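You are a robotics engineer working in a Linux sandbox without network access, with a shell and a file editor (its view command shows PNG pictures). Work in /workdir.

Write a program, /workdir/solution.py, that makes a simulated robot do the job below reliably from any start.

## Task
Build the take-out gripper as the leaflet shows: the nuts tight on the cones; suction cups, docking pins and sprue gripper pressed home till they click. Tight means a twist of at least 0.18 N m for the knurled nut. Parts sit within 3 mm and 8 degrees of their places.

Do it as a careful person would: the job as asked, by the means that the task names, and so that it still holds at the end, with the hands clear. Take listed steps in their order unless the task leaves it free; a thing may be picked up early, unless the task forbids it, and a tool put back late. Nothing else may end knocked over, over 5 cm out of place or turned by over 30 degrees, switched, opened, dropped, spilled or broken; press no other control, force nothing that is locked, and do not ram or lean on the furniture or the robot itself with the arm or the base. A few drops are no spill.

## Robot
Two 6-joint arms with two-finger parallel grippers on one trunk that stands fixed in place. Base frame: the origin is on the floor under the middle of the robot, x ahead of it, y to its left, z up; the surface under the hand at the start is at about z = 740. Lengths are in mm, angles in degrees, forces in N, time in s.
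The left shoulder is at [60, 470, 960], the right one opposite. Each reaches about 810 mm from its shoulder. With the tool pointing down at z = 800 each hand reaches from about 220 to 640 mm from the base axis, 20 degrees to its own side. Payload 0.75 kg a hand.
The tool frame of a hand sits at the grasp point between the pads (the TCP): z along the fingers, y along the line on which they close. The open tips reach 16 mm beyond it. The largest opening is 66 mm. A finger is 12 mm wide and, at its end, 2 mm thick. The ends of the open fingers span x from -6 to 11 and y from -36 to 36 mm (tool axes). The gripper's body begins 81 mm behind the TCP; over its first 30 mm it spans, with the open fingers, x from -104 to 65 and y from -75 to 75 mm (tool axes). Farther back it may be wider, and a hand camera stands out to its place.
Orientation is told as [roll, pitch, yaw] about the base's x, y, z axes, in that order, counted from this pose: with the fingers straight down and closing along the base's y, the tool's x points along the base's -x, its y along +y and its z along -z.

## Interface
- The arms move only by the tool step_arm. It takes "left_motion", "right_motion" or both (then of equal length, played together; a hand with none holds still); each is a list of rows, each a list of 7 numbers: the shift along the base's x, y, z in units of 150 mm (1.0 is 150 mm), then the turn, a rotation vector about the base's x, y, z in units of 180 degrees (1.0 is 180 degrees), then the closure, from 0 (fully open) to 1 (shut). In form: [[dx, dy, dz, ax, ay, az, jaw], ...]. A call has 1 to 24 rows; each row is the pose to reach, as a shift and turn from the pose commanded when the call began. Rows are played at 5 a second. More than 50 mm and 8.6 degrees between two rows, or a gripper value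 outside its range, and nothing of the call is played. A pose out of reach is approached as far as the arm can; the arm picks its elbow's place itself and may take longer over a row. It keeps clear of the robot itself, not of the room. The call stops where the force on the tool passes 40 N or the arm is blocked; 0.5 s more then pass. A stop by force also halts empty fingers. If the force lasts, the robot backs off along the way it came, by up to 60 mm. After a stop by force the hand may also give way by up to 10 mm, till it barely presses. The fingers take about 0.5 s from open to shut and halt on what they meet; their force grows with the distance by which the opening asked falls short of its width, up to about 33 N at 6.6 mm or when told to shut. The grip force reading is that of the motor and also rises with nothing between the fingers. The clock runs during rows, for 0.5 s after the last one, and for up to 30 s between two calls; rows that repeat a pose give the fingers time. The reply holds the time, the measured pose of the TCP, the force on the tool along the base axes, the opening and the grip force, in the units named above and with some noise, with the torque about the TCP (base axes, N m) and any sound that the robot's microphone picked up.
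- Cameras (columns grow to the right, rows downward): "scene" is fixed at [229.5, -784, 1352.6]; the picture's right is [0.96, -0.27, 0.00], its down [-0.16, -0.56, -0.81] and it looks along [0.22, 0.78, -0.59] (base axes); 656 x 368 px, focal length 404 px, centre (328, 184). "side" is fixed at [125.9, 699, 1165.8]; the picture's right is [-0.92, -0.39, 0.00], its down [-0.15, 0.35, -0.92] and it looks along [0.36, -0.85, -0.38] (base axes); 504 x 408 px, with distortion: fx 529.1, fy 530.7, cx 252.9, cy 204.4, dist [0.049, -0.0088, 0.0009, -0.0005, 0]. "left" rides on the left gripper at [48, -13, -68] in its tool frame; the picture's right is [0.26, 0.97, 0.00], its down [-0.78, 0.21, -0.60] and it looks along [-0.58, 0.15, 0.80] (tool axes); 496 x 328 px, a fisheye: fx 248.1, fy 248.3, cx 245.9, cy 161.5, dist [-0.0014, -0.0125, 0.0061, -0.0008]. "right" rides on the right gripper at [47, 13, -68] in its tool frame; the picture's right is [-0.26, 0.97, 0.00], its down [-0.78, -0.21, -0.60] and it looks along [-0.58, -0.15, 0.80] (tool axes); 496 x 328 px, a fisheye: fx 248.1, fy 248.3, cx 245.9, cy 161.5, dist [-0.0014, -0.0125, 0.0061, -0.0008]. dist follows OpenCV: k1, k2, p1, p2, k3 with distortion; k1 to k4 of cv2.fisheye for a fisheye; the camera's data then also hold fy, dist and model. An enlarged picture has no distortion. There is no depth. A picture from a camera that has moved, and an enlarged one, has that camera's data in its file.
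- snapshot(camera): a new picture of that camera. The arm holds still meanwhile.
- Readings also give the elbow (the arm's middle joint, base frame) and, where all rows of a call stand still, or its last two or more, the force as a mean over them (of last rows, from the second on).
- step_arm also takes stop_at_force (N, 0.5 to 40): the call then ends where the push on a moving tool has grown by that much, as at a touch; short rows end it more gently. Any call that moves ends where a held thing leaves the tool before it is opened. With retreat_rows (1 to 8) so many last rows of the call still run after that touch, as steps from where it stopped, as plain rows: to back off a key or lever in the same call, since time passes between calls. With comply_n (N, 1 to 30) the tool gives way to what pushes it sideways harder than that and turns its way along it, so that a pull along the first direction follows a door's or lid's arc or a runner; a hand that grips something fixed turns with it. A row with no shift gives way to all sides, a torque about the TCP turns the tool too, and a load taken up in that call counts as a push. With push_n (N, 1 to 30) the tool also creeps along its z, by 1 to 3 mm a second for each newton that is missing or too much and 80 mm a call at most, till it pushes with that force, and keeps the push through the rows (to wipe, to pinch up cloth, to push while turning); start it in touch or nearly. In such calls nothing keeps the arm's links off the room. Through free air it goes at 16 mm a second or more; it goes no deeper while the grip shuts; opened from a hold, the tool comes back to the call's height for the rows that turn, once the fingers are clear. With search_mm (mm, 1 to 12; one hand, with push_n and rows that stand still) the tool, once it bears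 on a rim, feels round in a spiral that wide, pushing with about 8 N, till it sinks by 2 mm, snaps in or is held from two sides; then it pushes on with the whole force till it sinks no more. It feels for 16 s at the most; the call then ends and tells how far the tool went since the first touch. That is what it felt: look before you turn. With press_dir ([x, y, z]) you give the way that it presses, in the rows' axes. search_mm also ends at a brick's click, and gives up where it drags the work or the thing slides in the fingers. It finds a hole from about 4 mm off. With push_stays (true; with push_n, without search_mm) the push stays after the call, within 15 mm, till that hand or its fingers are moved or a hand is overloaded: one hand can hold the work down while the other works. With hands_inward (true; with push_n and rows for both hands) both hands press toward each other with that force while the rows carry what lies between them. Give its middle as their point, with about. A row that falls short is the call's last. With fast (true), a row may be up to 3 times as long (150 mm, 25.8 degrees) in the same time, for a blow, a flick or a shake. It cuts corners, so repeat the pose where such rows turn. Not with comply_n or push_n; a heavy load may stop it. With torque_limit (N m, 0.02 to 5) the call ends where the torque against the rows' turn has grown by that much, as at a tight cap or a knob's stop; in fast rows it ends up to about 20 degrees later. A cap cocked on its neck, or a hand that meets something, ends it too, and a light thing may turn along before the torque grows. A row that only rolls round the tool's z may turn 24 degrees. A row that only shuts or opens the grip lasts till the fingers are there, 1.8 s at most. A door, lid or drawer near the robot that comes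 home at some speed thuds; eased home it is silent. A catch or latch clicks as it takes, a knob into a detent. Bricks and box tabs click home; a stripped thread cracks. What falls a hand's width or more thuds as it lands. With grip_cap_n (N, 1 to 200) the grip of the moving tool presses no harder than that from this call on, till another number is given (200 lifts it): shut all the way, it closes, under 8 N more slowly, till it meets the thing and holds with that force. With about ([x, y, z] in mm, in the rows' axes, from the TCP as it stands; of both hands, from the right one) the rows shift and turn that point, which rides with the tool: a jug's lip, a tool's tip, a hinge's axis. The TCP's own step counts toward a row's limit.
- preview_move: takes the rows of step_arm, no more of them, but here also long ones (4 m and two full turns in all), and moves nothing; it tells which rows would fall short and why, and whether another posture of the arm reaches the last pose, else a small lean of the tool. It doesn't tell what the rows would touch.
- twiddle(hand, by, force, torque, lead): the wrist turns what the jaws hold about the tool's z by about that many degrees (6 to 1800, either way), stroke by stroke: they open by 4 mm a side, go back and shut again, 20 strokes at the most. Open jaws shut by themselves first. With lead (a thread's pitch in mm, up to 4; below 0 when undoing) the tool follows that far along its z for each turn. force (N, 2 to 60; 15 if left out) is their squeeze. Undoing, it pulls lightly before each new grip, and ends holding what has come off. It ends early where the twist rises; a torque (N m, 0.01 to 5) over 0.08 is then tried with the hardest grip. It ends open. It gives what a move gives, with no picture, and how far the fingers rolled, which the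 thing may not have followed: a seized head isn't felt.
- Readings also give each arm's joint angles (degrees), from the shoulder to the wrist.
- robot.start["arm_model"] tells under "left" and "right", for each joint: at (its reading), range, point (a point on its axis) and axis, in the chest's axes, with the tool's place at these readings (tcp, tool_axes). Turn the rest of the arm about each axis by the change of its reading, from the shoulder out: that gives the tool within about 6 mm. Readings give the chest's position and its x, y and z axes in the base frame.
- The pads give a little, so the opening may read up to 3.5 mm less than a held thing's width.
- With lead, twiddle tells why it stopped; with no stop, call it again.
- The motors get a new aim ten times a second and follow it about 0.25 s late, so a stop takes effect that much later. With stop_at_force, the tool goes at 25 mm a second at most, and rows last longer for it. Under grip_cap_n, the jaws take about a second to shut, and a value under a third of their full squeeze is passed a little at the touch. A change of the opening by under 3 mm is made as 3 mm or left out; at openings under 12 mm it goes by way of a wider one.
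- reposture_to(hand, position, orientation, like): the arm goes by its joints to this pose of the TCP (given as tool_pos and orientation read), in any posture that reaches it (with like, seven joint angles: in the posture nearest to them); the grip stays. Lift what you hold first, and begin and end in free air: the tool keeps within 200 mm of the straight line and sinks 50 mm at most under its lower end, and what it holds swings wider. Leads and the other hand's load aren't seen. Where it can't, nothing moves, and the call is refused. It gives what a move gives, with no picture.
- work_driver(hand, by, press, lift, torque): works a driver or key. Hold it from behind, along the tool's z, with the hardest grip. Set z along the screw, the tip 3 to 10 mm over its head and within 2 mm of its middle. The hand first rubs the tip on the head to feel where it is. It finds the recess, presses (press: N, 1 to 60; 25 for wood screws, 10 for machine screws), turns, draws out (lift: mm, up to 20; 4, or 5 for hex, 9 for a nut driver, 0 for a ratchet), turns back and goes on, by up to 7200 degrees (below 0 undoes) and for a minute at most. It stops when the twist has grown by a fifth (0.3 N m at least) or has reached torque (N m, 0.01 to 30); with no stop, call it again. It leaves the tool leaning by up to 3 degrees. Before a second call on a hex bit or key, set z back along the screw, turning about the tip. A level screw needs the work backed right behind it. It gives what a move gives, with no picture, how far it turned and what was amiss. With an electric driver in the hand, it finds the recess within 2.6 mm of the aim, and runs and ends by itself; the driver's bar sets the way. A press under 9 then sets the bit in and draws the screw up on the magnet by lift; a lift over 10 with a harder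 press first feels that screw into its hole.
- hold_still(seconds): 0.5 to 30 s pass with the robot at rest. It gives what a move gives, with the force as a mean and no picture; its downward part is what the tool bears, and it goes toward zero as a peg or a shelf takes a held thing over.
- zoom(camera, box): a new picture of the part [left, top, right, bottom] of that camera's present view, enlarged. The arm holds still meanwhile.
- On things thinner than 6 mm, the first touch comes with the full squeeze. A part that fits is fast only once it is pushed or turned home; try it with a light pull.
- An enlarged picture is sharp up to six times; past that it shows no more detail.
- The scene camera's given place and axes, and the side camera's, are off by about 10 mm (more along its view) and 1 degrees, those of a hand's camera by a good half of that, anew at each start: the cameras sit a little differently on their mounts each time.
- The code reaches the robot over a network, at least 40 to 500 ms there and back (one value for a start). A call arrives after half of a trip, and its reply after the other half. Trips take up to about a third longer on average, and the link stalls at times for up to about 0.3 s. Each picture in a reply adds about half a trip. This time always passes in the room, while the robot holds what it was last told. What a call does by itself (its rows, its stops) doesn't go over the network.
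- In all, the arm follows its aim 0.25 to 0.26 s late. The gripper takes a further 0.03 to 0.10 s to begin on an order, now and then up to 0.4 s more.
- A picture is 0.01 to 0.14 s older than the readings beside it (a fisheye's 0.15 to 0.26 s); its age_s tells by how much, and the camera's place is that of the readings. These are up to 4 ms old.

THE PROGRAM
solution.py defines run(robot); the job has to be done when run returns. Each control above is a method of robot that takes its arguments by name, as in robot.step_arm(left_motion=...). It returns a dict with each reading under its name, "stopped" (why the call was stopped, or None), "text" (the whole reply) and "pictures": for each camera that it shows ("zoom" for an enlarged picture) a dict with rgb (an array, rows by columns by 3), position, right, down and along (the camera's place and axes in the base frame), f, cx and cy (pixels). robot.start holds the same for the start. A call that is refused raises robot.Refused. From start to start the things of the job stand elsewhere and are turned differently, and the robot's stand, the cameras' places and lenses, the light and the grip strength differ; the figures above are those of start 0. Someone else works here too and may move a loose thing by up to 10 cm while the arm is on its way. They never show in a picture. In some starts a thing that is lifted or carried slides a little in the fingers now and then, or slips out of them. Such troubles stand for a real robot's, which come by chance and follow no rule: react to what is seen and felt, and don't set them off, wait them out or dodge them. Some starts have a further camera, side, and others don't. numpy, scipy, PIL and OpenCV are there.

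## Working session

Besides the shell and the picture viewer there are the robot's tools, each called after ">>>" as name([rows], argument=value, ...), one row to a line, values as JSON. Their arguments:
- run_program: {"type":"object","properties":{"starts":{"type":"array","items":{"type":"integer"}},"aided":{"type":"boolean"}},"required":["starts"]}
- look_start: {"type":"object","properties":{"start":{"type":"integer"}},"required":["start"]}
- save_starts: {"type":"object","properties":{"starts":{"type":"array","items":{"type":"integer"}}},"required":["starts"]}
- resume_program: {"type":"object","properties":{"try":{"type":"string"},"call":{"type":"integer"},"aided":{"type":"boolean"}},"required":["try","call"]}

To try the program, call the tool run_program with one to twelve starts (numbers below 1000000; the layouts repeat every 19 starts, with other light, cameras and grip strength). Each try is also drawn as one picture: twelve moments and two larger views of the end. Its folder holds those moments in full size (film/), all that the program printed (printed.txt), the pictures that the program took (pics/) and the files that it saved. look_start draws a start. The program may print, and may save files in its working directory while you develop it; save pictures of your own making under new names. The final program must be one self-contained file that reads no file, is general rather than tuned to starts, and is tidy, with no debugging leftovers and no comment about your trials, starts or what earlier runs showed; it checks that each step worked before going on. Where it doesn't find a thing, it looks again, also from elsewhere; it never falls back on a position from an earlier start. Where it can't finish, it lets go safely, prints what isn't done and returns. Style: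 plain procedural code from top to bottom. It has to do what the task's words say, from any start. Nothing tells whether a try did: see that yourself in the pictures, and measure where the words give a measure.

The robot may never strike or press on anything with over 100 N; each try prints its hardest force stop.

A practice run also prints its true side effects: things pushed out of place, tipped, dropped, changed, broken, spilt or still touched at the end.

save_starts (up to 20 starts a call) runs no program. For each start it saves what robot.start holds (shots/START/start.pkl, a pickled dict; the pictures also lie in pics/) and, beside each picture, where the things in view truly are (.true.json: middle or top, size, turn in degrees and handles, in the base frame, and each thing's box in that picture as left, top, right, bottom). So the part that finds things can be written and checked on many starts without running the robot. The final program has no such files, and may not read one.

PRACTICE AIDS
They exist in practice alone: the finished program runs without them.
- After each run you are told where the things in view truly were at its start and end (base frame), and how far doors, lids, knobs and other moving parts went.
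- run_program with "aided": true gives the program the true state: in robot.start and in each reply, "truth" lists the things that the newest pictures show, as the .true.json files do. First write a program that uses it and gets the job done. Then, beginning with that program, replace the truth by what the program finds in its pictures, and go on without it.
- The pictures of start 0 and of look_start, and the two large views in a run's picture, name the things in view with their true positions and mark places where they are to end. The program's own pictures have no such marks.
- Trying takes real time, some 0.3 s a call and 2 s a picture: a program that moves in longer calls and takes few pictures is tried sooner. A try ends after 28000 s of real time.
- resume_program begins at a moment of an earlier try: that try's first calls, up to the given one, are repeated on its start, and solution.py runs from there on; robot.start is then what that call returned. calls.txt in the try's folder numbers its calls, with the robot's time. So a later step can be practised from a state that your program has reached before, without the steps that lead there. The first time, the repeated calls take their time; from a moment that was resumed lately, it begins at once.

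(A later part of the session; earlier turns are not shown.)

>>> run_program(starts=[1012,1013,1014,1015,1016,1017,1018,1019,1020,1021,1022,1023], aided=false)

```text
start 1012: the program ran to its end; ended at 1606 s after 911 calls; force stops 0; side effects: none; picture: runs/032_start1012/film.png
truly, at the start (base frame, mm): stand-off cone middle [474.0, 215.0, 751.0], turned 16.0 degrees; stand-off cone middle [424.0, 317.0, 751.0], turned -24.0 degrees; stand-off cone middle [353.0, 241.0, 751.0], turned 56.0 degrees; stand-off cone middle [331.0, 22.0, 751.0], turned 104.0 degrees; knurled nut middle [295.0, 93.0, 747.0], turned 128.0 degrees; suction cup middle [469.0, -330.0, 753.0], turned -94.0 degrees; knurled nut middle [383.0, 144.0, 747.0], turned 13.0 degrees; suction cup middle [519.0, -321.0, 753.0], turned -108.0 degrees; knurled nut middle [547.0, 173.0, 747.0], turned 74.0 degrees; suction cup middle [495.0, -162.0, 753.0], turned 79.0 degrees; knurled nut middle [594.0, 88.0, 747.0], turned -180.0 degrees; suction cup middle [565.0, -38.0, 753.0], turned 126.0 degrees; docking pin middle [320.0, -90.0, 786.0], turned -90.0 degrees; docking pin middle [320.0, -150.0, 786.0], turned -90.0 degrees; sprue gripper middle [352.0, -251.0, 780.0], turned -70.0 degrees
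truly, at the end (base frame, mm): stand-off cone middle [497.0, 33.0, 801.0], turned -5.0 degrees; stand-off cone middle [413.0, -54.0, 801.0], turned -3.0 degrees; stand-off cone middle [413.0, 33.0, 801.0], turned 156.0 degrees; stand-off cone middle [497.0, -53.0, 801.0], turned 95.0 degrees; knurled nut middle [497.0, -54.0, 819.0], turned 93.0 degrees; suction cup middle [413.0, -54.0, 849.0], turned -66.0 degrees; knurled nut middle [413.0, 33.0, 819.0], turned -172.0 degrees; suction cup middle [413.0, 33.0, 849.0], turned -60.0 degrees; knurled nut middle [497.0, 33.0, 819.0], turned 37.0 degrees; suction cup middle [497.0, 33.0, 849.0], turned 55.0 degrees; knurled nut middle [413.0, -54.0, 819.0], turned 97.0 degrees; suction cup middle [497.0, -54.0, 849.0], turned 102.0 degrees; docking pin middle [455.0, 90.0, 819.0], turned -67.0 degrees; docking pin middle [455.0, -110.0, 819.0], turned -103.0 degrees; sprue gripper middle [455.0, -10.0, 818.0], turned -92.0 degrees
The take-out gripper is built.

start 1013: the program ran to its end; ended at 1582 s after 833 calls; force stops 0; side effects: none; picture: runs/032_start1013/film.png
truly, at the start (base frame, mm): stand-off cone middle [359.0, 166.0, 751.0], turned 100.0 degrees; stand-off cone middle [457.0, -206.0, 751.0], turned 0.0 degrees; stand-off cone middle [206.0, 59.0, 751.0], turned 174.0 degrees; stand-off cone middle [457.0, -67.0, 751.0], turned 150.0 degrees; knurled nut middle [294.0, 247.0, 747.0], turned -146.0 degrees; suction cup middle [454.0, -425.0, 753.0], turned -175.0 degrees; knurled nut middle [471.0, 167.0, 747.0], turned -77.0 degrees; suction cup middle [312.0, -384.0, 753.0], turned 54.0 degrees; knurled nut middle [222.0, -35.0, 747.0], turned 8.0 degrees; suction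 cup middle [304.0, 26.0, 753.0], turned -1.0 degrees; knurled nut middle [222.0, 183.0, 747.0], turned -5.0 degrees; suction cup middle [273.0, -228.0, 753.0], turned 1.0 degrees; docking pin middle [220.0, -190.0, 786.0], turned -90.0 degrees; docking pin middle [220.0, -250.0, 786.0], turned -90.0 degrees; sprue gripper middle [371.0, -272.0, 780.0], turned -78.0 degrees; leaflet middle [641.0, -153.0, 873.0], turned -95.0 degrees
truly, at the end (base frame, mm): stand-off cone middle [313.0, -66.0, 801.0], turned 79.0 degrees; stand-off cone middle [313.0, -153.0, 801.0], turned 49.0 degrees; stand-off cone middle [397.0, -67.0, 801.0], turned -76.0 degrees; stand-off cone middle [397.0, -153.0, 801.0], turned 7.0 degrees; knurled nut middle [397.0, -66.0, 819.0], turned -77.0 degrees; suction cup middle [397.0, -153.0, 849.0], turned -148.0 degrees; knurled nut middle [313.0, -67.0, 819.0], turned -121.0 degrees; suction cup middle [313.0, -153.0, 849.0], turned 80.0 degrees; knurled nut middle [397.0, -154.0, 819.0], turned 179.0 degrees; suction cup middle [313.0, -66.0, 849.0], turned 21.0 degrees; knurled nut middle [313.0, -154.0, 819.0], turned 22.0 degrees; suction cup middle [397.0, -66.0, 849.0], turned 18.0 degrees; docking pin middle [355.0, -10.0, 819.0], turned 141.0 degrees; docking pin middle [355.0, -210.0, 819.0], turned 130.0 degrees; sprue gripper middle [355.0, -110.0, 818.0], turned -90.0 degrees
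The take-out gripper is built.

start 1014: the program ran to its end; ended at 2225 s after 1282 calls; force stops 0; side effects: none; picture: runs/032_start1014/film.png
truly, at the start (base frame, mm): stand-off cone middle [577.0, 243.0, 751.0], turned 127.0 degrees; stand-off cone middle [709.0, 384.0, 751.0], turned 117.0 degrees; stand-off cone middle [494.0, 273.0, 751.0], turned -32.0 degrees; stand-off cone middle [643.0, 139.0, 751.0], turned -12.0 degrees; knurled nut middle [457.0, 333.0, 747.0], turned 162.0 degrees; suction cup middle [625.0, -125.0, 753.0], turned 62.0 degrees; knurled nut middle [519.0, 365.0, 747.0], turned -180.0 degrees; suction cup middle [530.0, -81.0, 753.0], turned -85.0 degrees; knurled nut middle [551.0, 477.0, 747.0], turned -177.0 degrees; suction cup middle [571.0, -256.0, 753.0], turned 21.0 degrees; knurled nut middle [368.0, 10.0, 747.0], turned -72.0 degrees; suction cup middle [473.0, -178.0, 753.0], turned 98.0 degrees; docking pin middle [420.0, 10.0, 786.0], turned -90.0 degrees; docking pin middle [420.0, -50.0, 786.0], turned -90.0 degrees; sprue gripper middle [594.0, -58.0, 780.0], turned -167.0 degrees
truly, at the end (base frame, mm): stand-off cone middle [513.0, 47.0, 801.0], turned 166.0 degrees; stand-off cone middle [597.0, 134.0, 801.0], turned 97.0 degrees; stand-off cone middle [513.0, 133.0, 801.0], turned 87.0 degrees; stand-off cone middle [597.0, 47.0, 801.0], turned 60.0 degrees; knurled nut middle [513.0, 134.0, 819.0], turned -109.0 degrees; suction cup middle [513.0, 47.0, 849.0], turned 91.0 degrees; knurled nut middle [513.0, 46.0, 819.0], turned 119.0 degrees; suction cup middle [597.0, 47.0, 849.0], turned -12.0 degrees; knurled nut middle [597.0, 46.0, 819.0], turned -8.0 degrees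; suction cup middle [597.0, 133.0, 849.0], turned -60.0 degrees; knurled nut middle [597.0, 134.0, 819.0], turned -109.0 degrees; suction cup middle [513.0, 133.0, 849.0], turned 60.0 degrees; docking pin middle [556.0, 189.0, 819.0], turned -67.0 degrees; docking pin middle [556.0, -8.0, 819.0], turned -61.0 degrees; sprue gripper middle [555.0, 90.0, 818.0], turned 92.0 degrees
The take-out gripper is built.

start 1015: the program ran to its end; ended at 1556 s after 912 calls; force stops 0; side effects: none; picture: runs/032_start1015/film.png
truly, at the start (base frame, mm): stand-off cone middle [490.0, 152.0, 751.0], turned 1.0 degrees; stand-off cone middle [580.0, 208.0, 751.0], turned 108.0 degrees; stand-off cone middle [547.0, -39.0, 751.0], turned 152.0 degrees; stand-off cone middle [478.0, 59.0, 751.0], turned -4.0 degrees; knurled nut middle [332.0, 171.0, 747.0], turned 75.0 degrees; suction cup middle [570.0, -292.0, 753.0], turned -53.0 degrees; knurled nut middle [360.0, -38.0, 747.0], turned 35.0 degrees; suction cup middle [395.0, -362.0, 753.0], turned 84.0 degrees; knurled nut middle [407.0, 131.0, 747.0], turned -70.0 degrees; suction cup middle [514.0, -248.0, 753.0], turned 105.0 degrees; knurled nut middle [299.0, -110.0, 747.0], turned 45.0 degrees; suction cup middle [414.0, -308.0, 753.0], turned -146.0 degrees; docking pin middle [320.0, -190.0, 786.0], turned -90.0 degrees; docking pin middle [320.0, -250.0, 786.0], turned -90.0 degrees; sprue gripper middle [374.0, -102.0, 780.0], turned -147.0 degrees; leaflet middle [741.0, -80.0, 873.0], turned -91.0 degrees
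truly, at the end (base frame, mm): stand-off cone middle [413.0, -153.0, 801.0], turned -85.0 degrees; stand-off cone middle [497.0, -67.0, 801.0], turned 148.0 degrees; stand-off cone middle [497.0, -153.0, 801.0], turned -77.0 degrees; stand-off cone middle [413.0, -67.0, 801.0], turned -34.0 degrees; knurled nut middle [413.0, -66.0, 819.0], turned 106.0 degrees; suction cup middle [497.0, -153.0, 849.0], turned -49.0 degrees; knurled nut middle [497.0, -154.0, 819.0], turned 63.0 degrees; suction cup middle [413.0, -153.0, 849.0], turned 109.0 degrees; knurled nut middle [497.0, -66.0, 819.0], turned -160.0 degrees; suction cup middle [497.0, -67.0, 849.0], turned 41.0 degrees; knurled nut middle [413.0, -154.0, 819.0], turned 23.0 degrees; suction cup middle [413.0, -67.0, 849.0], turned -119.0 degrees; docking pin middle [455.0, -11.0, 819.0], turned -55.0 degrees; docking pin middle [456.0, -209.0, 819.0], turned -97.0 degrees; sprue gripper middle [455.0, -110.0, 818.0], turned -91.0 degrees
The take-out gripper is built.

start 1016: the program ran to its end; ended at 2044 s after 1059 calls; force stops 0; side effects: none; picture: runs/032_start1016/film.png
truly, at the start (base frame, mm): stand-off cone middle [398.0, 73.0, 751.0], turned -40.0 degrees; stand-off cone middle [346.0, 161.0, 751.0], turned 7.0 degrees; stand-off cone middle [423.0, 358.0, 751.0], turned 72.0 degrees; stand-off cone middle [478.0, 189.0, 751.0], turned -124.0 degrees; knurled nut middle [597.0, -109.0, 747.0], turned -126.0 degrees; suction cup middle [351.0, -72.0, 753.0], turned 30.0 degrees; knurled nut middle [419.0, 135.0, 747.0], turned -11.0 degrees; suction cup middle [477.0, -398.0, 753.0], turned 16.0 degrees; knurled nut middle [408.0, 209.0, 747.0], turned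 -37.0 degrees; suction cup middle [467.0, -246.0, 753.0], turned -136.0 degrees; knurled nut middle [592.0, 101.0, 747.0], turned -130.0 degrees; suction cup middle [587.0, -193.0, 753.0], turned -101.0 degrees; docking pin middle [370.0, -140.0, 786.0], turned -90.0 degrees; docking pin middle [370.0, -200.0, 786.0], turned -90.0 degrees; sprue gripper middle [328.0, 62.0, 780.0], turned -106.0 degrees
truly, at the end (base frame, mm): stand-off cone middle [547.0, -104.0, 801.0], turned 20.0 degrees; stand-off cone middle [463.0, -103.0, 801.0], turned 111.0 degrees; stand-off cone middle [547.0, -17.0, 801.0], turned -79.0 degrees; stand-off cone middle [463.0, -17.0, 801.0], turned -144.0 degrees; knurled nut middle [547.0, -104.0, 819.0], turned -138.0 degrees; suction cup middle [463.0, -17.0, 849.0], turned 58.0 degrees; knurled nut middle [463.0, -104.0, 819.0], turned 90.0 degrees; suction cup middle [463.0, -104.0, 849.0], turned 56.0 degrees; knurled nut middle [463.0, -17.0, 819.0], turned -112.0 degrees; suction cup middle [547.0, -104.0, 849.0], turned -129.0 degrees; knurled nut middle [547.0, -17.0, 819.0], turned -162.0 degrees; suction cup middle [547.0, -17.0, 849.0], turned -156.0 degrees; docking pin middle [505.0, 39.0, 819.0], turned -72.0 degrees; docking pin middle [505.0, -160.0, 819.0], turned -96.0 degrees; sprue gripper middle [505.0, -60.0, 818.0], turned -88.0 degrees
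The take-out gripper is built.

start 1017: the program ran to its end; ended at 1489 s after 939 calls; force stops 0; side effects: none; picture: runs/032_start1017/film.png
truly, at the start (base frame, mm): stand-off cone middle [277.0, 316.0, 751.0], turned -45.0 degrees; stand-off cone middle [283.0, 205.0, 751.0], turned -106.0 degrees; stand-off cone middle [375.0, 267.0, 751.0], turned -99.0 degrees; stand-off cone middle [263.0, 133.0, 751.0], turned 142.0 degrees; knurled nut middle [430.0, 172.0, 747.0], turned 158.0 degrees; suction cup middle [397.0, -183.0, 753.0], turned -32.0 degrees; knurled nut middle [470.0, -8.0, 747.0], turned -168.0 degrees; suction cup middle [235.0, -360.0, 753.0], turned 75.0 degrees; knurled nut middle [204.0, -36.0, 747.0], turned -51.0 degrees; suction cup middle [352.0, -261.0, 753.0], turned 160.0 degrees; knurled nut middle [458.0, 41.0, 747.0], turned -130.0 degrees; suction cup middle [473.0, -114.0, 753.0], turned -31.0 degrees; docking pin middle [220.0, -90.0, 786.0], turned -90.0 degrees; docking pin middle [220.0, -150.0, 786.0], turned -90.0 degrees; sprue gripper middle [207.0, 20.0, 780.0], turned -160.0 degrees; leaflet middle [639.0, 46.0, 873.0], turned -82.0 degrees
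truly, at the end (base frame, mm): stand-off cone middle [397.0, -54.0, 801.0], turned 35.0 degrees; stand-off cone middle [397.0, 33.0, 801.0], turned -46.0 degrees; stand-off cone middle [313.0, -54.0, 801.0], turned -119.0 degrees; stand-off cone middle [313.0, 33.0, 801.0], turned 121.0 degrees; knurled nut middle [397.0, 33.0, 819.0], turned 53.0 degrees; suction cup middle [397.0, -54.0, 849.0], turned -23.0 degrees; knurled nut middle [397.0, -54.0, 819.0], turned 102.0 degrees; suction cup middle [397.0, 33.0, 849.0], turned -116.0 degrees; knurled nut middle [313.0, -54.0, 819.0], turned -20.0 degrees; suction cup middle [313.0, 33.0, 849.0], turned -108.0 degrees; knurled nut middle [313.0, 33.0, 819.0], turned -42.0 degrees; suction cup middle [313.0, -54.0, 849.0], turned -10.0 degrees; docking pin middle [355.0, 90.0, 819.0], turned 158.0 degrees; docking pin middle [356.0, -110.0, 819.0], turned 140.0 degrees; sprue gripper middle [355.0, -10.0, 818.0], turned 91.0 degrees
The take-out gripper is built.

start 1018: the program ran to its end; ended at 1769 s after 1023 calls; force stops 0; side effects: none; picture: runs/032_start1018/film.png
truly, at the start (base frame, mm): stand-off cone middle [454.0, 183.0, 751.0], turned -74.0 degrees; stand-off cone middle [505.0, 267.0, 751.0], turned -165.0 degrees; stand-off cone middle [399.0, 258.0, 751.0], turned -99.0 degrees; stand-off cone middle [553.0, 173.0, 751.0], turned 130.0 degrees; knurled nut middle [369.0, 92.0, 747.0], turned -124.0 degrees; suction cup middle [460.0, -149.0, 753.0], turned -97.0 degrees; knurled nut middle [334.0, -20.0, 747.0], turned -70.0 degrees; suction cup middle [567.0, -163.0, 753.0], turned 16.0 degrees; knurled nut middle [608.0, 35.0, 747.0], turned 6.0 degrees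; suction cup middle [518.0, -274.0, 753.0], turned 46.0 degrees; knurled nut middle [392.0, 188.0, 747.0], turned -7.0 degrees; suction cup middle [458.0, -331.0, 753.0], turned -69.0 degrees; docking pin middle [370.0, -90.0, 786.0], turned -90.0 degrees; docking pin middle [370.0, -150.0, 786.0], turned -90.0 degrees; sprue gripper middle [533.0, -335.0, 780.0], turned 169.0 degrees
truly, at the end (base frame, mm): stand-off cone middle [463.0, 33.0, 801.0], turned -85.0 degrees; stand-off cone middle [463.0, -54.0, 801.0], turned -155.0 degrees; stand-off cone middle [547.0, -54.0, 801.0], turned -129.0 degrees; stand-off cone middle [547.0, 34.0, 801.0], turned 108.0 degrees; knurled nut middle [547.0, -53.0, 819.0], turned -161.0 degrees; suction cup middle [547.0, -54.0, 849.0], turned -147.0 degrees; knurled nut middle [463.0, -53.0, 819.0], turned -110.0 degrees; suction cup middle [547.0, 33.0, 849.0], turned -38.0 degrees; knurled nut middle [547.0, 34.0, 819.0], turned -42.0 degrees; suction cup middle [463.0, -53.0, 849.0], turned 74.0 degrees; knurled nut middle [463.0, 34.0, 819.0], turned -57.0 degrees; suction cup middle [463.0, 33.0, 849.0], turned -143.0 degrees; docking pin middle [506.0, 90.0, 819.0], turned -71.0 degrees; docking pin middle [505.0, -110.0, 819.0], turned -102.0 degrees; sprue gripper middle [505.0, -10.0, 818.0], turned -91.0 degrees
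The take-out gripper is built.

start 1019: the program ran to its end; ended at 1512 s after 889 calls; force stops 0; side effects: none; picture: runs/032_start1019/film.png
truly, at the start (base frame, mm): stand-off cone middle [243.0, 16.0, 751.0], turned 115.0 degrees; stand-off cone middle [434.0, 181.0, 751.0], turned -31.0 degrees; stand-off cone middle [609.0, 166.0, 751.0], turned -116.0 degrees; stand-off cone middle [329.0, 168.0, 751.0], turned 10.0 degrees; knurled nut middle [526.0, 178.0, 747.0], turned 152.0 degrees; suction cup middle [523.0, -102.0, 753.0], turned -35.0 degrees; knurled nut middle [441.0, 123.0, 747.0], turned 44.0 degrees; suction cup middle [335.0, -232.0, 753.0], turned 32.0 degrees; knurled nut middle [228.0, -206.0, 747.0], turned -75.0 degrees; suction cup middle [367.0, -398.0, 753.0], turned -22.0 degrees; knurled nut middle [305.0, -7.0, 747.0], turned 64.0 degrees; suction cup middle [436.0, -253.0, 753.0], turned -154.0 degrees; docking pin middle [270.0, -140.0, 786.0], turned -90.0 degrees; docking pin middle [270.0, -200.0, 786.0], turned -90.0 degrees; sprue gripper middle [372.0, -309.0, 780.0], turned -130.0 degrees; leaflet middle [663.0, -158.0, 873.0], turned -91.0 degrees
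truly, at the end (base frame, mm): stand-off cone middle [447.0, -103.0, 801.0], turned 154.0 degrees; stand-off cone middle [447.0, -16.0, 801.0], turned -42.0 degrees; stand-off cone middle [363.0, -103.0, 801.0], turned -145.0 degrees; stand-off cone middle [363.0, -17.0, 801.0], turned 140.0 degrees; knurled nut middle [363.0, -17.0, 819.0], turned 111.0 degrees; suction cup middle [447.0, -17.0, 849.0], turned 29.0 degrees; knurled nut middle [447.0, -17.0, 819.0], turned 5.0 degrees; suction cup middle [447.0, -104.0, 849.0], turned 32.0 degrees; knurled nut middle [363.0, -104.0, 819.0], turned -125.0 degrees; suction cup middle [363.0, -17.0, 849.0], turned 19.0 degrees; knurled nut middle [447.0, -104.0, 819.0], turned 35.0 degrees; suction cup middle [363.0, -104.0, 849.0], turned -132.0 degrees; docking pin middle [405.0, 40.0, 819.0], turned -119.0 degrees; docking pin middle [406.0, -159.0, 819.0], turned -101.0 degrees; sprue gripper middle [405.0, -60.0, 818.0], turned -90.0 degrees
The take-out gripper is built.

start 1020: the program ran to its end; ended at 1535 s after 896 calls; force stops 0; side effects: none; picture: runs/032_start1020/film.png
truly, at the start (base frame, mm): stand-off cone middle [356.0, -120.0, 751.0], turned 28.0 degrees; stand-off cone middle [397.0, 60.0, 751.0], turned -58.0 degrees; stand-off cone middle [511.0, 97.0, 751.0], turned 65.0 degrees; stand-off cone middle [297.0, 39.0, 751.0], turned -107.0 degrees; knurled nut middle [397.0, 238.0, 747.0], turned 46.0 degrees; suction cup middle [571.0, -194.0, 753.0], turned 141.0 degrees; knurled nut middle [505.0, 221.0, 747.0], turned 24.0 degrees; suction cup middle [485.0, -271.0, 753.0], turned -129.0 degrees; knurled nut middle [391.0, 179.0, 747.0], turned 27.0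 degrees; suction cup middle [429.0, -442.0, 753.0], turned -137.0 degrees; knurled nut middle [276.0, -269.0, 747.0], turned -48.0 degrees; suction cup middle [441.0, -360.0, 753.0], turned -103.0 degrees; docking pin middle [320.0, -190.0, 786.0], turned -90.0 degrees; docking pin middle [320.0, -250.0, 786.0], turned -90.0 degrees; sprue gripper middle [428.0, -278.0, 780.0], turned 90.0 degrees; leaflet middle [739.0, -63.0, 873.0], turned -83.0 degrees
truly, at the end (base frame, mm): stand-off cone middle [497.0, -153.0, 801.0], turned 70.0 degrees; stand-off cone middle [497.0, -67.0, 801.0], turned -107.0 degrees; stand-off cone middle [413.0, -66.0, 801.0], turned 46.0 degrees; stand-off cone middle [413.0, -153.0, 801.0], turned -138.0 degrees; knurled nut middle [413.0, -154.0, 819.0], turned 62.0 degrees; suction cup middle [497.0, -67.0, 849.0], turned 162.0 degrees; knurled nut middle [413.0, -67.0, 819.0], turned 10.0 degrees; suction cup middle [413.0, -67.0, 849.0], turned -157.0 degrees; knurled nut middle [497.0, -67.0, 819.0], turned -109.0 degrees; suction cup middle [497.0, -154.0, 849.0], turned -114.0 degrees; knurled nut middle [497.0, -154.0, 819.0], turned -22.0 degrees; suction cup middle [413.0, -154.0, 849.0], turned -93.0 degrees; docking pin middle [455.0, -10.0, 819.0], turned -112.0 degrees; docking pin middle [456.0, -209.0, 819.0], turned -112.0 degrees; sprue gripper middle [455.0, -110.0, 818.0], turned 88.0 degrees
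The take-out gripper is built.

start 1021: the program ran to its end; ended at 1949 s after 1015 calls; force stops 0; side effects: none; picture: runs/032_start1021/film.png
truly, at the start (base frame, mm): stand-off cone middle [589.0, 149.0, 751.0], turned -110.0 degrees; stand-off cone middle [583.0, -20.0, 751.0], turned -29.0 degrees; stand-off cone middle [634.0, 322.0, 751.0], turned 109.0 degrees; stand-off cone middle [419.0, 348.0, 751.0], turned -129.0 degrees; knurled nut middle [601.0, 85.0, 747.0], turned 170.0 degrees; suction cup middle [539.0, -136.0, 753.0], turned -116.0 degrees; knurled nut middle [296.0, 152.0, 747.0], turned -13.0 degrees; suction cup middle [466.0, -139.0, 753.0], turned 115.0 degrees; knurled nut middle [479.0, 298.0, 747.0], turned 161.0 degrees; suction cup middle [566.0, -331.0, 753.0], turned 120.0 degrees; knurled nut middle [388.0, -102.0, 747.0], turned -44.0 degrees; suction cup middle [346.0, -285.0, 753.0], turned 19.0 degrees; docking pin middle [320.0, -40.0, 786.0], turned -90.0 degrees; docking pin middle [320.0, -100.0, 786.0], turned -90.0 degrees; sprue gripper middle [275.0, -4.0, 780.0], turned -9.0 degrees
truly, at the end (base frame, mm): stand-off cone middle [497.0, 83.0, 801.0], turned -130.0 degrees; stand-off cone middle [497.0, -3.0, 801.0], turned -32.0 degrees; stand-off cone middle [413.0, -3.0, 801.0], turned 59.0 degrees; stand-off cone middle [413.0, 83.0, 801.0], turned -159.0 degrees; knurled nut middle [497.0, -4.0, 819.0], turned 115.0 degrees; suction cup middle [413.0, 83.0, 849.0], turned -105.0 degrees; knurled nut middle [413.0, 83.0, 819.0], turned -77.0 degrees; suction cup middle [413.0, -4.0, 849.0], turned 135.0 degrees; knurled nut middle [497.0, 83.0, 819.0], turned 102.0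 degrees; suction cup middle [497.0, -4.0, 849.0], turned 167.0 degrees; knurled nut middle [413.0, -4.0, 819.0], turned -88.0 degrees; suction cup middle [497.0, 83.0, 849.0], turned 140.0 degrees; docking pin middle [457.0, 139.0, 819.0], turned -71.0 degrees; docking pin middle [456.0, -59.0, 819.0], turned 123.0 degrees; sprue gripper middle [455.0, 40.0, 818.0], turned -91.0 degrees
The take-out gripper is built.

start 1022: the program ran to its end; ended at 927 s after 385 calls; force stops 0; side effects: none; picture: runs/032_start1022/film.png
truly, at the start (base frame, mm): stand-off cone middle [610.0, 138.0, 751.0], turned 13.0 degrees; stand-off cone middle [515.0, 142.0, 751.0], turned 31.0 degrees; stand-off cone middle [512.0, 225.0, 751.0], turned -42.0 degrees; stand-off cone middle [418.0, 175.0, 751.0], turned 64.0 degrees; knurled nut middle [431.0, 105.0, 747.0], turned 133.0 degrees; suction cup middle [459.0, -362.0, 753.0], turned 69.0 degrees; knurled nut middle [403.0, 45.0, 747.0], turned 83.0 degrees; suction cup middle [625.0, -143.0, 753.0], turned -172.0 degrees; knurled nut middle [571.0, 241.0, 747.0], turned 102.0 degrees; suction cup middle [493.0, -228.0, 753.0], turned 90.0 degrees; knurled nut middle [399.0, -32.0, 747.0], turned -65.0 degrees; suction cup middle [472.0, -148.0, 753.0], turned -151.0 degrees; docking pin middle [420.0, -90.0, 786.0], turned -90.0 degrees; docking pin middle [420.0, -150.0, 786.0], turned -90.0 degrees; sprue gripper middle [579.0, -167.0, 780.0], turned -99.0 degrees
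truly, at the end (base frame, mm): stand-off cone middle [513.0, -53.0, 801.0], turned 42.0 degrees; stand-off cone middle [595.0, 108.0, 751.0], turned 27.0 degrees; stand-off cone middle [513.0, 34.0, 801.0], turned -52.0 degrees; stand-off cone middle [597.0, 34.0, 801.0], turned -88.0 degrees; knurled nut middle [431.0, 105.0, 747.0], turned 133.0 degrees; suction cup middle [459.0, -362.0, 753.0], turned 69.0 degrees; knurled nut middle [403.0, 45.0, 747.0], turned 83.0 degrees; suction cup middle [625.0, -143.0, 753.0], turned -172.0 degrees; knurled nut middle [571.0, 241.0, 747.0], turned 102.0 degrees; suction cup middle [493.0, -228.0, 753.0], turned 90.0 degrees; knurled nut middle [399.0, -32.0, 747.0], turned -65.0 degrees; suction cup middle [472.0, -148.0, 753.0], turned -151.0 degrees; docking pin middle [420.0, -90.0, 786.0], turned -90.0 degrees; docking pin middle [420.0, -150.0, 786.0], turned -90.0 degrees; sprue gripper middle [579.0, -167.0, 780.0], turned -99.0 degrees
Stopped: no way was found to bring a cone to its place.
Not done: 1 cone(s) to set on the studs, 4 nut(s) to tighten, 1 sprue gripper to press home, 4 suction cup(s) to press home, 2 docking pin(s) to press home.

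start 1023: the program ran to its end; ended at 5686 s after 2369 calls; force stops 0; side effects: none; picture: runs/032_start1023/film.png
truly, at the start (base frame, mm): stand-off cone middle [344.0, 298.0, 751.0], turned -79.0 degrees; stand-off cone middle [590.0, 367.0, 751.0], turned -29.0 degrees; stand-off cone middle [543.0, 216.0, 751.0], turned -45.0 degrees; stand-off cone middle [610.0, 157.0, 751.0], turned -164.0 degrees; knurled nut middle [596.0, 288.0, 747.0], turned 70.0 degrees; suction cup middle [604.0, 7.0, 753.0], turned 49.0 degrees; knurled nut middle [384.0, 120.0, 747.0], turned 76.0 degrees; suction cup middle [517.0, -178.0, 753.0], turned 1.0 degrees; knurled nut middle [521.0, 427.0, 747.0], turned -142.0 degrees; suction cup middle [397.0, -261.0, 753.0], turned 11.0 degrees; knurled nut middle [405.0, 244.0, 747.0], turned 36.0 degrees; suction cup middle [325.0, -222.0, 753.0], turned -168.0 degrees; docking pin middle [370.0, -40.0, 786.0], turned -90.0 degrees; docking pin middle [370.0, -100.0, 786.0], turned -90.0 degrees; sprue gripper middle [595.0, -219.0, 780.0], turned 139.0 degrees
truly, at the end (base frame, mm): stand-off cone middle [547.0, -3.0, 801.0], turned 61.0 degrees; stand-off cone middle [463.0, 83.0, 801.0], turned 1.0 degrees; stand-off cone middle [547.0, 83.0, 801.0], turned -55.0 degrees; stand-off cone middle [463.0, -4.0, 801.0], turned 126.0 degrees; knurled nut middle [547.0, 83.0, 819.0], turned 19.0 degrees; suction cup middle [576.0, -81.0, 753.0], turned -107.0 degrees; knurled nut middle [547.0, -4.0, 819.0], turned 24.0 degrees; suction cup middle [517.0, -178.0, 753.0], turned 1.0 degrees; knurled nut middle [463.0, -4.0, 819.0], turned 157.0 degrees; suction cup middle [397.0, -261.0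, 753.0], turned 11.0 degrees; knurled nut middle [463.0, 83.0, 819.0], turned -14.0 degrees; suction cup middle [325.0, -222.0, 753.0], turned -168.0 degrees; docking pin middle [370.0, -40.0, 786.0], turned -90.0 degrees; docking pin middle [370.0, -100.0, 786.0], turned -90.0 degrees; sprue gripper middle [505.0, 40.0, 818.0], turned 88.0 degrees
Stopped: the work made no headway.
Not done: 4 suction cup(s) to press home, 2 docking pin(s) to press home.
```

View /workdir/runs/032_start1022/film.png

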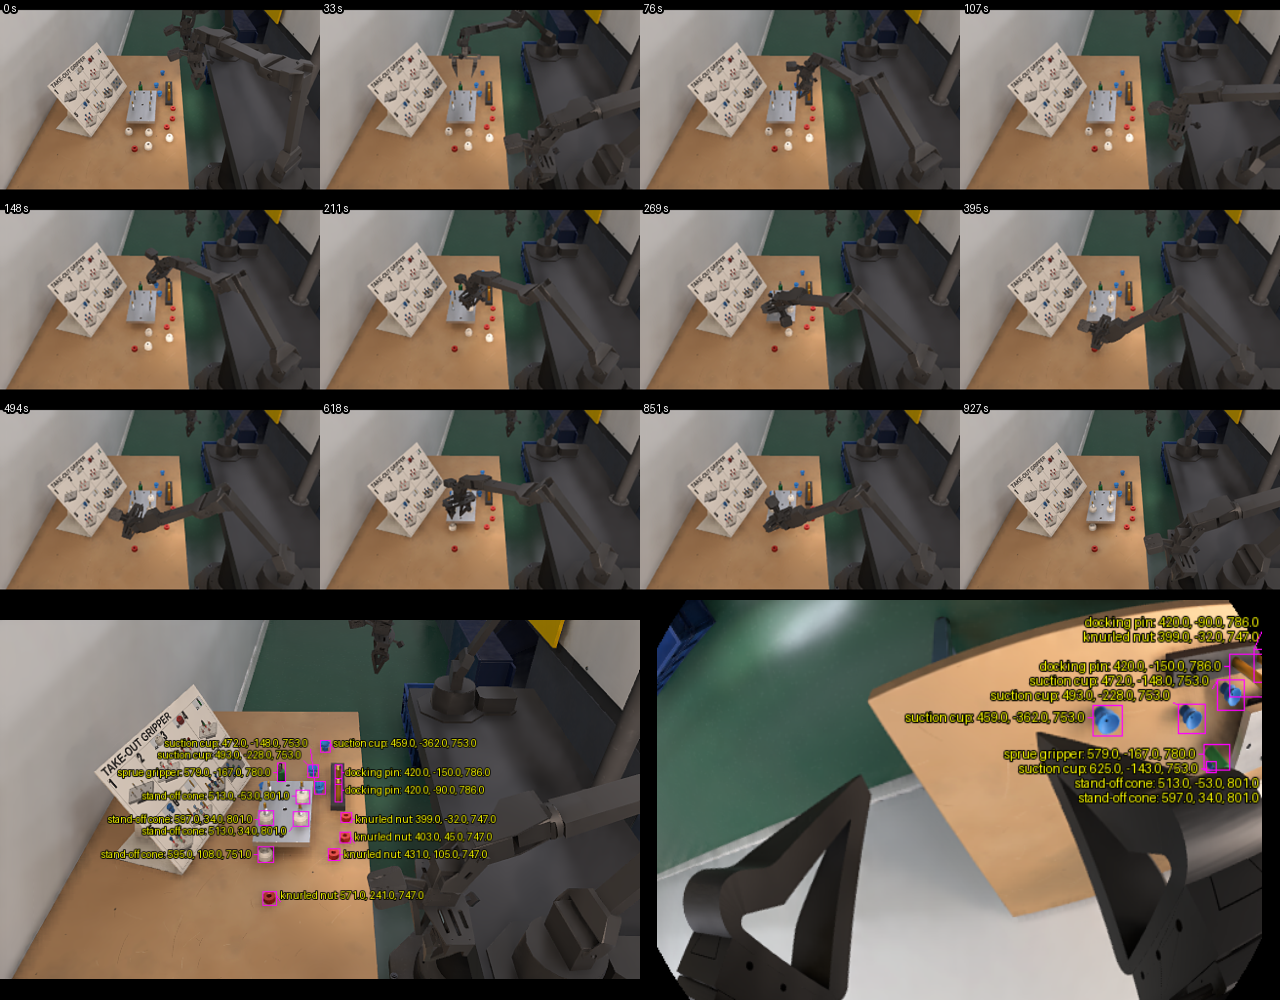

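```bash
cd /workdir; ls runs/032_start1022 runs/032_start1022/pics | head -20; ls runs/032_start1022/pics | wc -l; wc -l runs/032_start1022/calls.txt; tail -70 runs/032_start1022/calls.txt | cut -c1-200; cat src/dev.py | head -120
```

```text
runs/032_start1022:
calls.txt
film
film.png
pics
printed.txt
solution.py

runs/032_start1022/pics:
000_left.json
000_left.png
000_right.json
000_right.png
000_scene.json
000_scene.png
000_side.json
000_side.png
006_zoom.json
006_zoom.png
009_zoom.json
116
385 runs/032_start1022/calls.txt
316 734.4 s zoom
317 738.9 s step_arm
318 739.1 s zoom
319 743.3 s step_arm
320 744.2 s reposture_to
321 745.2 s reposture_to
322 754.8 s step_arm
323 755.0 s zoom
324 761.8 s step_arm
325 767.5 s step_arm
326 769.0 s step_arm
327 769.3 s zoom
328 777.5 s step_arm
329 783.1 s step_arm
330 786.5 s step_arm
331 787.8 s step_arm
332 788.7 s step_arm
333 791.4 s step_arm
334 792.6 s step_arm
335 793.8 s step_arm
336 794.9 s step_arm
337 796.0 s step_arm
338 797.2 s step_arm
339 798.3 s step_arm
340 799.4 s step_arm
341 800.6 s step_arm
342 801.8 s step_arm
343 802.9 s step_arm
344 804.1 s step_arm
345 805.4 s step_arm
346 808.0 s step_arm
347 809.5 s step_arm
348 811.2 s step_arm
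349 819.3 s step_arm
350 824.7 s step_arm
351 824.9 s zoom
352 832.6 s step_arm
353 838.3 s step_arm
354 839.6 s step_arm
355 840.5 s step_arm
356 843.0 s step_arm
357 844.2 s step_arm
358 845.3 s step_arm
359 846.5 s step_arm
360 847.6 s step_arm
361 848.8 s step_arm
362 849.9 s step_arm
363 851.1 s step_arm
364 852.2 s step_arm
365 853.5 s step_arm
366 855.0 s step_arm
367 857.8 s step_arm
368 859.4 s step_arm
369 861.1 s step_arm
370 867.7 s step_arm
371 873.5 s step_arm
372 875.8 s step_arm
373 876.0 s zoom
374 882.8 s step_arm
375 888.3 s step_arm
376 889.3 s step_arm
377 889.5 s zoom
378 899.0 s step_arm
379 900.0 s reposture_to
380 900.9 s reposture_to
381 910.2 s step_arm
382 911.1 s reposture_to
383 912.1 s reposture_to
384 923.8 s step_arm
385 927.0 s step_arm

# ---- development only
import pickle, time, sys
from traceback import format_exc
np.set_printoptions(precision=1, suppress=True, linewidth=250)
LOG = []
LOGFILE = []
class Spy:
    def __init__(s, robot):
        s.robot, s.start, s.Refused, s.n, s.truth = robot, robot.start, robot.Refused, 0, robot.start.get('truth')
        s.txt = open('texts.txt', 'w'); LOGFILE.append(open('log.txt', 'w'))
    def __getattr__(s, name):
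        def call(**kw):
            r = getattr(s.robot, name)(**kw); s.n += 1
            if r.get('truth') is not None: s.truth = r['truth']
            if name == 'zoom' and kw['camera'] in HANDS:
                pic = dict(r['pictures']['zoom']); pic['rgb'] = cv2.imencode('.jpg', pic['rgb'], [1, 95])[1]
                LOG.append(dict(n=s.n, hand=kw['camera'], picture=pic, truth=r.get('truth'), state=pickle.dumps({k: v for k, v in state().items() if k != 'sightings'})))
            short = {k: (v if 'motion' not in k else (len(v), np.round(v[-1], 3).tolist())) for k, v in kw.items()}
            lines = [l for l in r['text'].split('\n') if not l.startswith(('left_', 'right_', 'chest', 'time_s', 'left joints', 'right joints'))]
            s.txt.write(f"{s.n} t={r.get('time_s')} {name} {short} stopped={r.get('stopped')} gap={r.get('left_finger_gap')},{r.get('right_finger_gap')} | {' / '.join(lines)[:400]}\n"); s.txt.flush()
            heard = [l for l in lines if l.startswith('heard') or 'out of reach' in l]
            if heard or r.get('stopped'): log('   !!', heard, r.get('stopped'))
            return r
        return call
def log(*a):
    if LOGFILE: print(f"{W.robot.n:4d} {W.reply.get('time_s', 0):6.0f}", ' '.join(str(x) for x in a).replace('np.float64', '').replace('np.int64', '').replace('array', '').replace('np.float32', ''), file=LOGFILE[0], flush=True)
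def state(): return {k: v for k, v in vars(W).items() if k not in ('robot', 'reply')}
def checkpoint(name):
    pickle.dump((W.robot.n, state()), open(f'cp_{name}.pkl', 'wb')); log('CHECKPOINT', name)
def restore(robot, blob):
    import base64, zlib
    n, st = pickle.loads(zlib.decompress(base64.b64decode(blob))); vars(W).update(st); W.robot = robot; robot.n = n; W.reply = robot.start
    for part in W.parts: vars(part).setdefault('turn_known', False); vars(part).setdefault('stalls', 0)
    for hand in HANDS:
        arm = W.arm[hand]
        if not hasattr(arm, 'play'): arm.play, arm.doubt = PLAY, np.diag(np.r_[np.zeros(6), PLAY_SPREAD ** 2]); resync(arm); take_over(hand)
DRIVES = []
def dump(): pickle.dump(LOG, open('log.pkl', 'wb')); pickle.dump(DRIVES, open('drives.pkl', 'wb'))
def say(tag, hand, goal=None):
    p, R = true_pose(hand)
    log('  ', tag, 'err', None if goal is None else p - goal, 'F', np.array(W.reply[hand + '_contact_force']), 'Tz', W.reply[hand + '_ft_torque'][2], 'gap', W.arm[hand].gap)
def truth(part):
    T = [t for t in (W.robot.truth or []) if part.kind in t['name']]
    if not T: return ''
    t = min(T, key=lambda t: norm(np.array(t['centre'][:2]) - middle_point(part)[:2])); return 'TRUE', t['centre'], t['yaw'], t['tilt']
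def shot(X, half=60):
    cam = 'side' if 'side' in W.cams else 'scene'; p = W.cams[cam]
    d = np.array(X) + 15 * UP - p['position']; z = d @ p['along']
    u, v = p['cx'] + p['f'] * d @ p['right'] / z, p['cy'] + p['f'] * d @ p['down'] / z; w = half * p['f'] / z
    H, Wd = p['shape']
    if SHOTS and 0 < u < Wd and 0 < v < H: W.robot.zoom(camera=cam, box=[float(x) for x in (max(0, u - w), max(0, v - w), min(Wd, u + w), min(H, v + w))]); log('   shot', cam)
SHOTS = True
def keep_cams(robot):
    W.cams = {k: dict({a: b for a, b in p.items() if a != 'rgb'}, shape=p['rgb'].shape[:2]) for k, p in robot.start['pictures'].items()}
def drawfit(view, edges, k=1, im=None):
    if im is None: im = cv2.resize(view.rgb[..., ::-1].astype(np.uint8), None, fx=k, fy=k, interpolation=cv2.INTER_CUBIC)
    for uv, i in zip(edges.uv, edges.good): cv2.circle(im, tuple(((uv + .5) * k - .5).round().astype(int)), 1, (0, 255, 0) if i else (255, 0, 255), -1)
    return im
DROPS = {}
def DROP(hand, hover):
    kind = W.arm[hand].held.kind
    if DROPS.get(kind, 0) <= 0 or getattr(W.arm[hand].held, 'dropped', 0) or abs(W.arm[hand].grip.R[2, 2]) < 0.75: return False
    if not hasattr(W, 'drops'): W.drops = dict(DROPS)
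    if W.drops[kind] <= 0: return False
    W.drops[kind] -= 1
    rng = np.random.default_rng(int(W.reply['time_s']))
    p, R = true_pose(hand); u = rng.uniform(0.0, 0.6); goal = p + (hover[0] - p) * u; goal[2] = max(p[2], hover[0][2])
    goal = within_reach(hand, goal, R)
    for t in (25, -25, 15, -15, 0):
        R2 = R @ about_y(rad(t)); g2 = within_reach(hand, goal + 10 * UP, R2)
        if reachable(hand, g2, R2) and clearance(placed(moving_points(hand), g2, R2), [W.arm[hand].held]) > 10:
            R = R2; travel(hand, g2, R); break
    log('DROP', kind, W.arm[hand].held.foot)
    order_opening(hand, 50); glide(hand, true_pose(hand)[0] + 30 * np.r_[unit((hover[0] - p)[:2]), 0.2], R, step=8, rest=3)
    forget(W.arm[hand].held); W.arm[hand].held = None
    return True
ONLY = ()
```

```bash
cd /workdir && python3 - <<'E'
import cv2,glob,numpy as np,json,os
fs=sorted(glob.glob('runs/032_start1022/pics/*_zoom.png'))
print([os.path.basename(f)[:3] for f in fs])
sel=[f for f in fs if int(os.path.basename(f)[:3])>=140]
ims=[]
for f in sel:
    im=cv2.imread(f); im=cv2.resize(im,(256,int(256*im.shape[0]/im.shape[1])),interpolation=cv2.INTER_AREA)
    cv2.putText(im,os.path.basename(f)[:3],(4,16),0,0.55,(0,255,255),2); ims.append(im)
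while len(ims)%6: ims.append(ims[0]*0)
cv2.imwrite('m1.png',np.vstack([np.hstack(ims[i:i+6]) for i in range(0,len(ims),6)]))
E
```

```text
['006', '009', '011', '014', '016', '020', '024', '027', '029', '032', '036', '038', '041', '044', '046', '050', '054', '057', '059', '062', '066', '079', '083', '102', '105', '116', '118', '137', '140', '151', '156', '172', '176', '183', '186', '190', '192', '197', '223', '225', '230', '235', '262', '285', '308', '313', '336', '361', '363', '368', '373', '398', '421', '425']
```

View /workdir/m1.png

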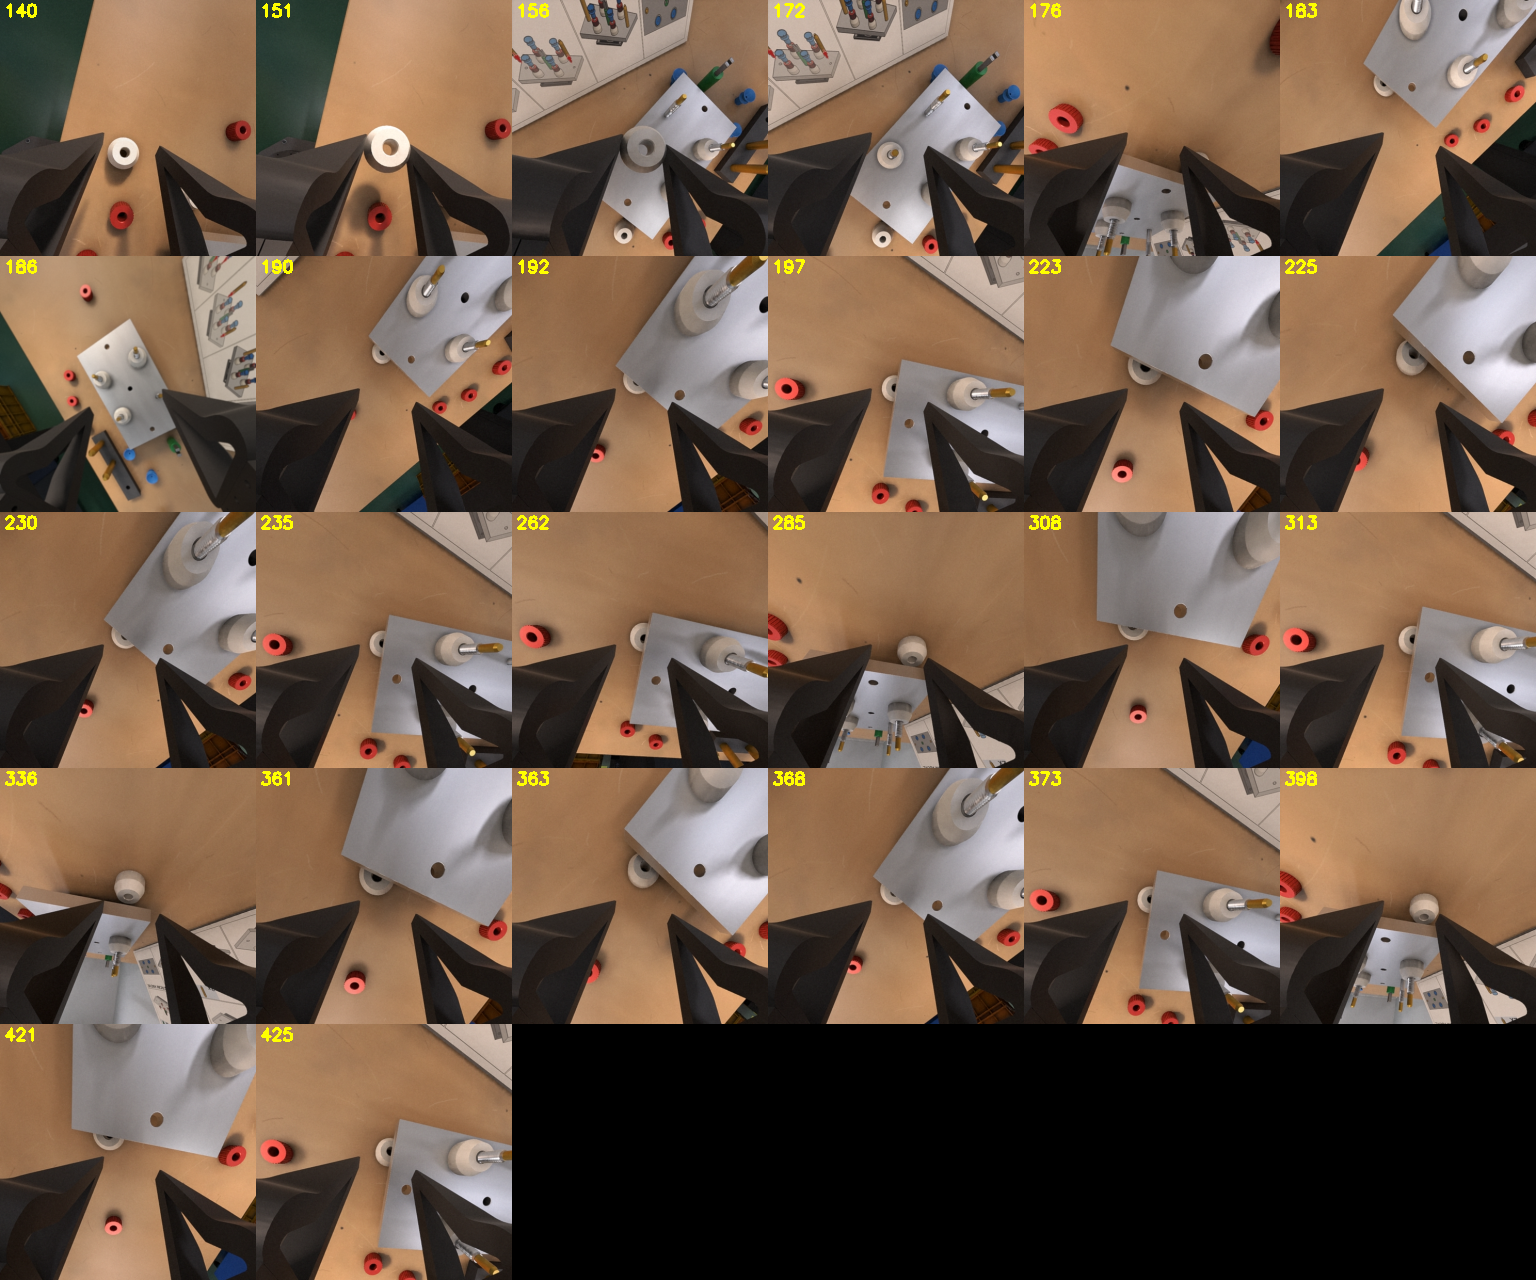

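```bash
cd /workdir && python3 - <<'E'
import cv2,glob,numpy as np,json,os
fs=sorted(glob.glob('runs/032_start1023/pics/*_zoom.png'),key=lambda f:int(os.path.basename(f).split('_')[0]))
ns=[int(os.path.basename(f).split('_')[0]) for f in fs]
print(ns[-190:])
sel=[f for f,n in zip(fs,ns) if n>=930]
sel=sel[:30]+sel[30::max(1,len(sel[30:])//12)][:12]
ims=[]
for f in sel:
    im=cv2.imread(f); im=cv2.resize(im,(216,int(216*im.shape[0]/im.shape[1])),interpolation=cv2.INTER_AREA)
    cv2.putText(im,os.path.basename(f).split('_')[0],(4,16),0,0.55,(0,255,255),2); ims.append(im)
while len(ims)%7: ims.append(ims[0]*0)
cv2.imwrite('m1.png',np.vstack([np.hstack(ims[i:i+7]) for i in range(0,len(ims),7)]))
E
```

```text
[1153, 1156, 1158, 1160, 1179, 1182, 1185, 1188, 1191, 1210, 1213, 1217, 1221, 1238, 1241, 1245, 1249, 1267, 1273, 1291, 1294, 1296, 1314, 1319, 1335, 1338, 1342, 1346, 1362, 1367, 1386, 1389, 1391, 1411, 1415, 1417, 1432, 1437, 1439, 1459, 1464, 1481, 1485, 1487, 1507, 1512, 1528, 1532, 1534, 1550, 1555, 1577, 1581, 1583, 1599, 1602, 1604, 1621, 1624, 1626, 1628, 1631, 1636, 1639, 1642, 1644, 1660, 1664, 1666, 1684, 1687, 1689, 1708, 1713, 1730, 1735, 1752, 1755, 1757, 1759, 1778, 1781, 1784, 1801, 1804, 1807, 1824, 1827, 1829, 1831, 1833, 1838, 1841, 1844, 1846, 1866, 1869, 1873, 1877, 1896, 1901, 1917, 1920, 1924, 1928, 1944, 1947, 1949, 1967, 1972, 1993, 1996, 2000, 2004, 2024, 2029, 2048, 2053, 2071, 2074, 2078, 2082, 2099, 2104, 2126, 2129, 2132, 2134, 2151, 2154, 2156, 2160, 2176, 2179, 2181, 2183, 2185, 2190, 2193, 2196, 2215, 2218, 2220, 2237, 2240, 2242, 2257, 2260, 2262, 2264, 2266, 2271, 2273, 2275, 2279, 2298, 2302, 2304, 2306, 2308, 2313, 2315, 2317, 2319, 2321, 2326, 2328, 2330, 2332, 2334, 2339, 2341, 2343, 2347, 2367, 2370, 2372, 2374, 2376, 2381, 2384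, 2387, 2389, 2392, 2410, 2413, 2415, 2431, 2434, 2438]
```

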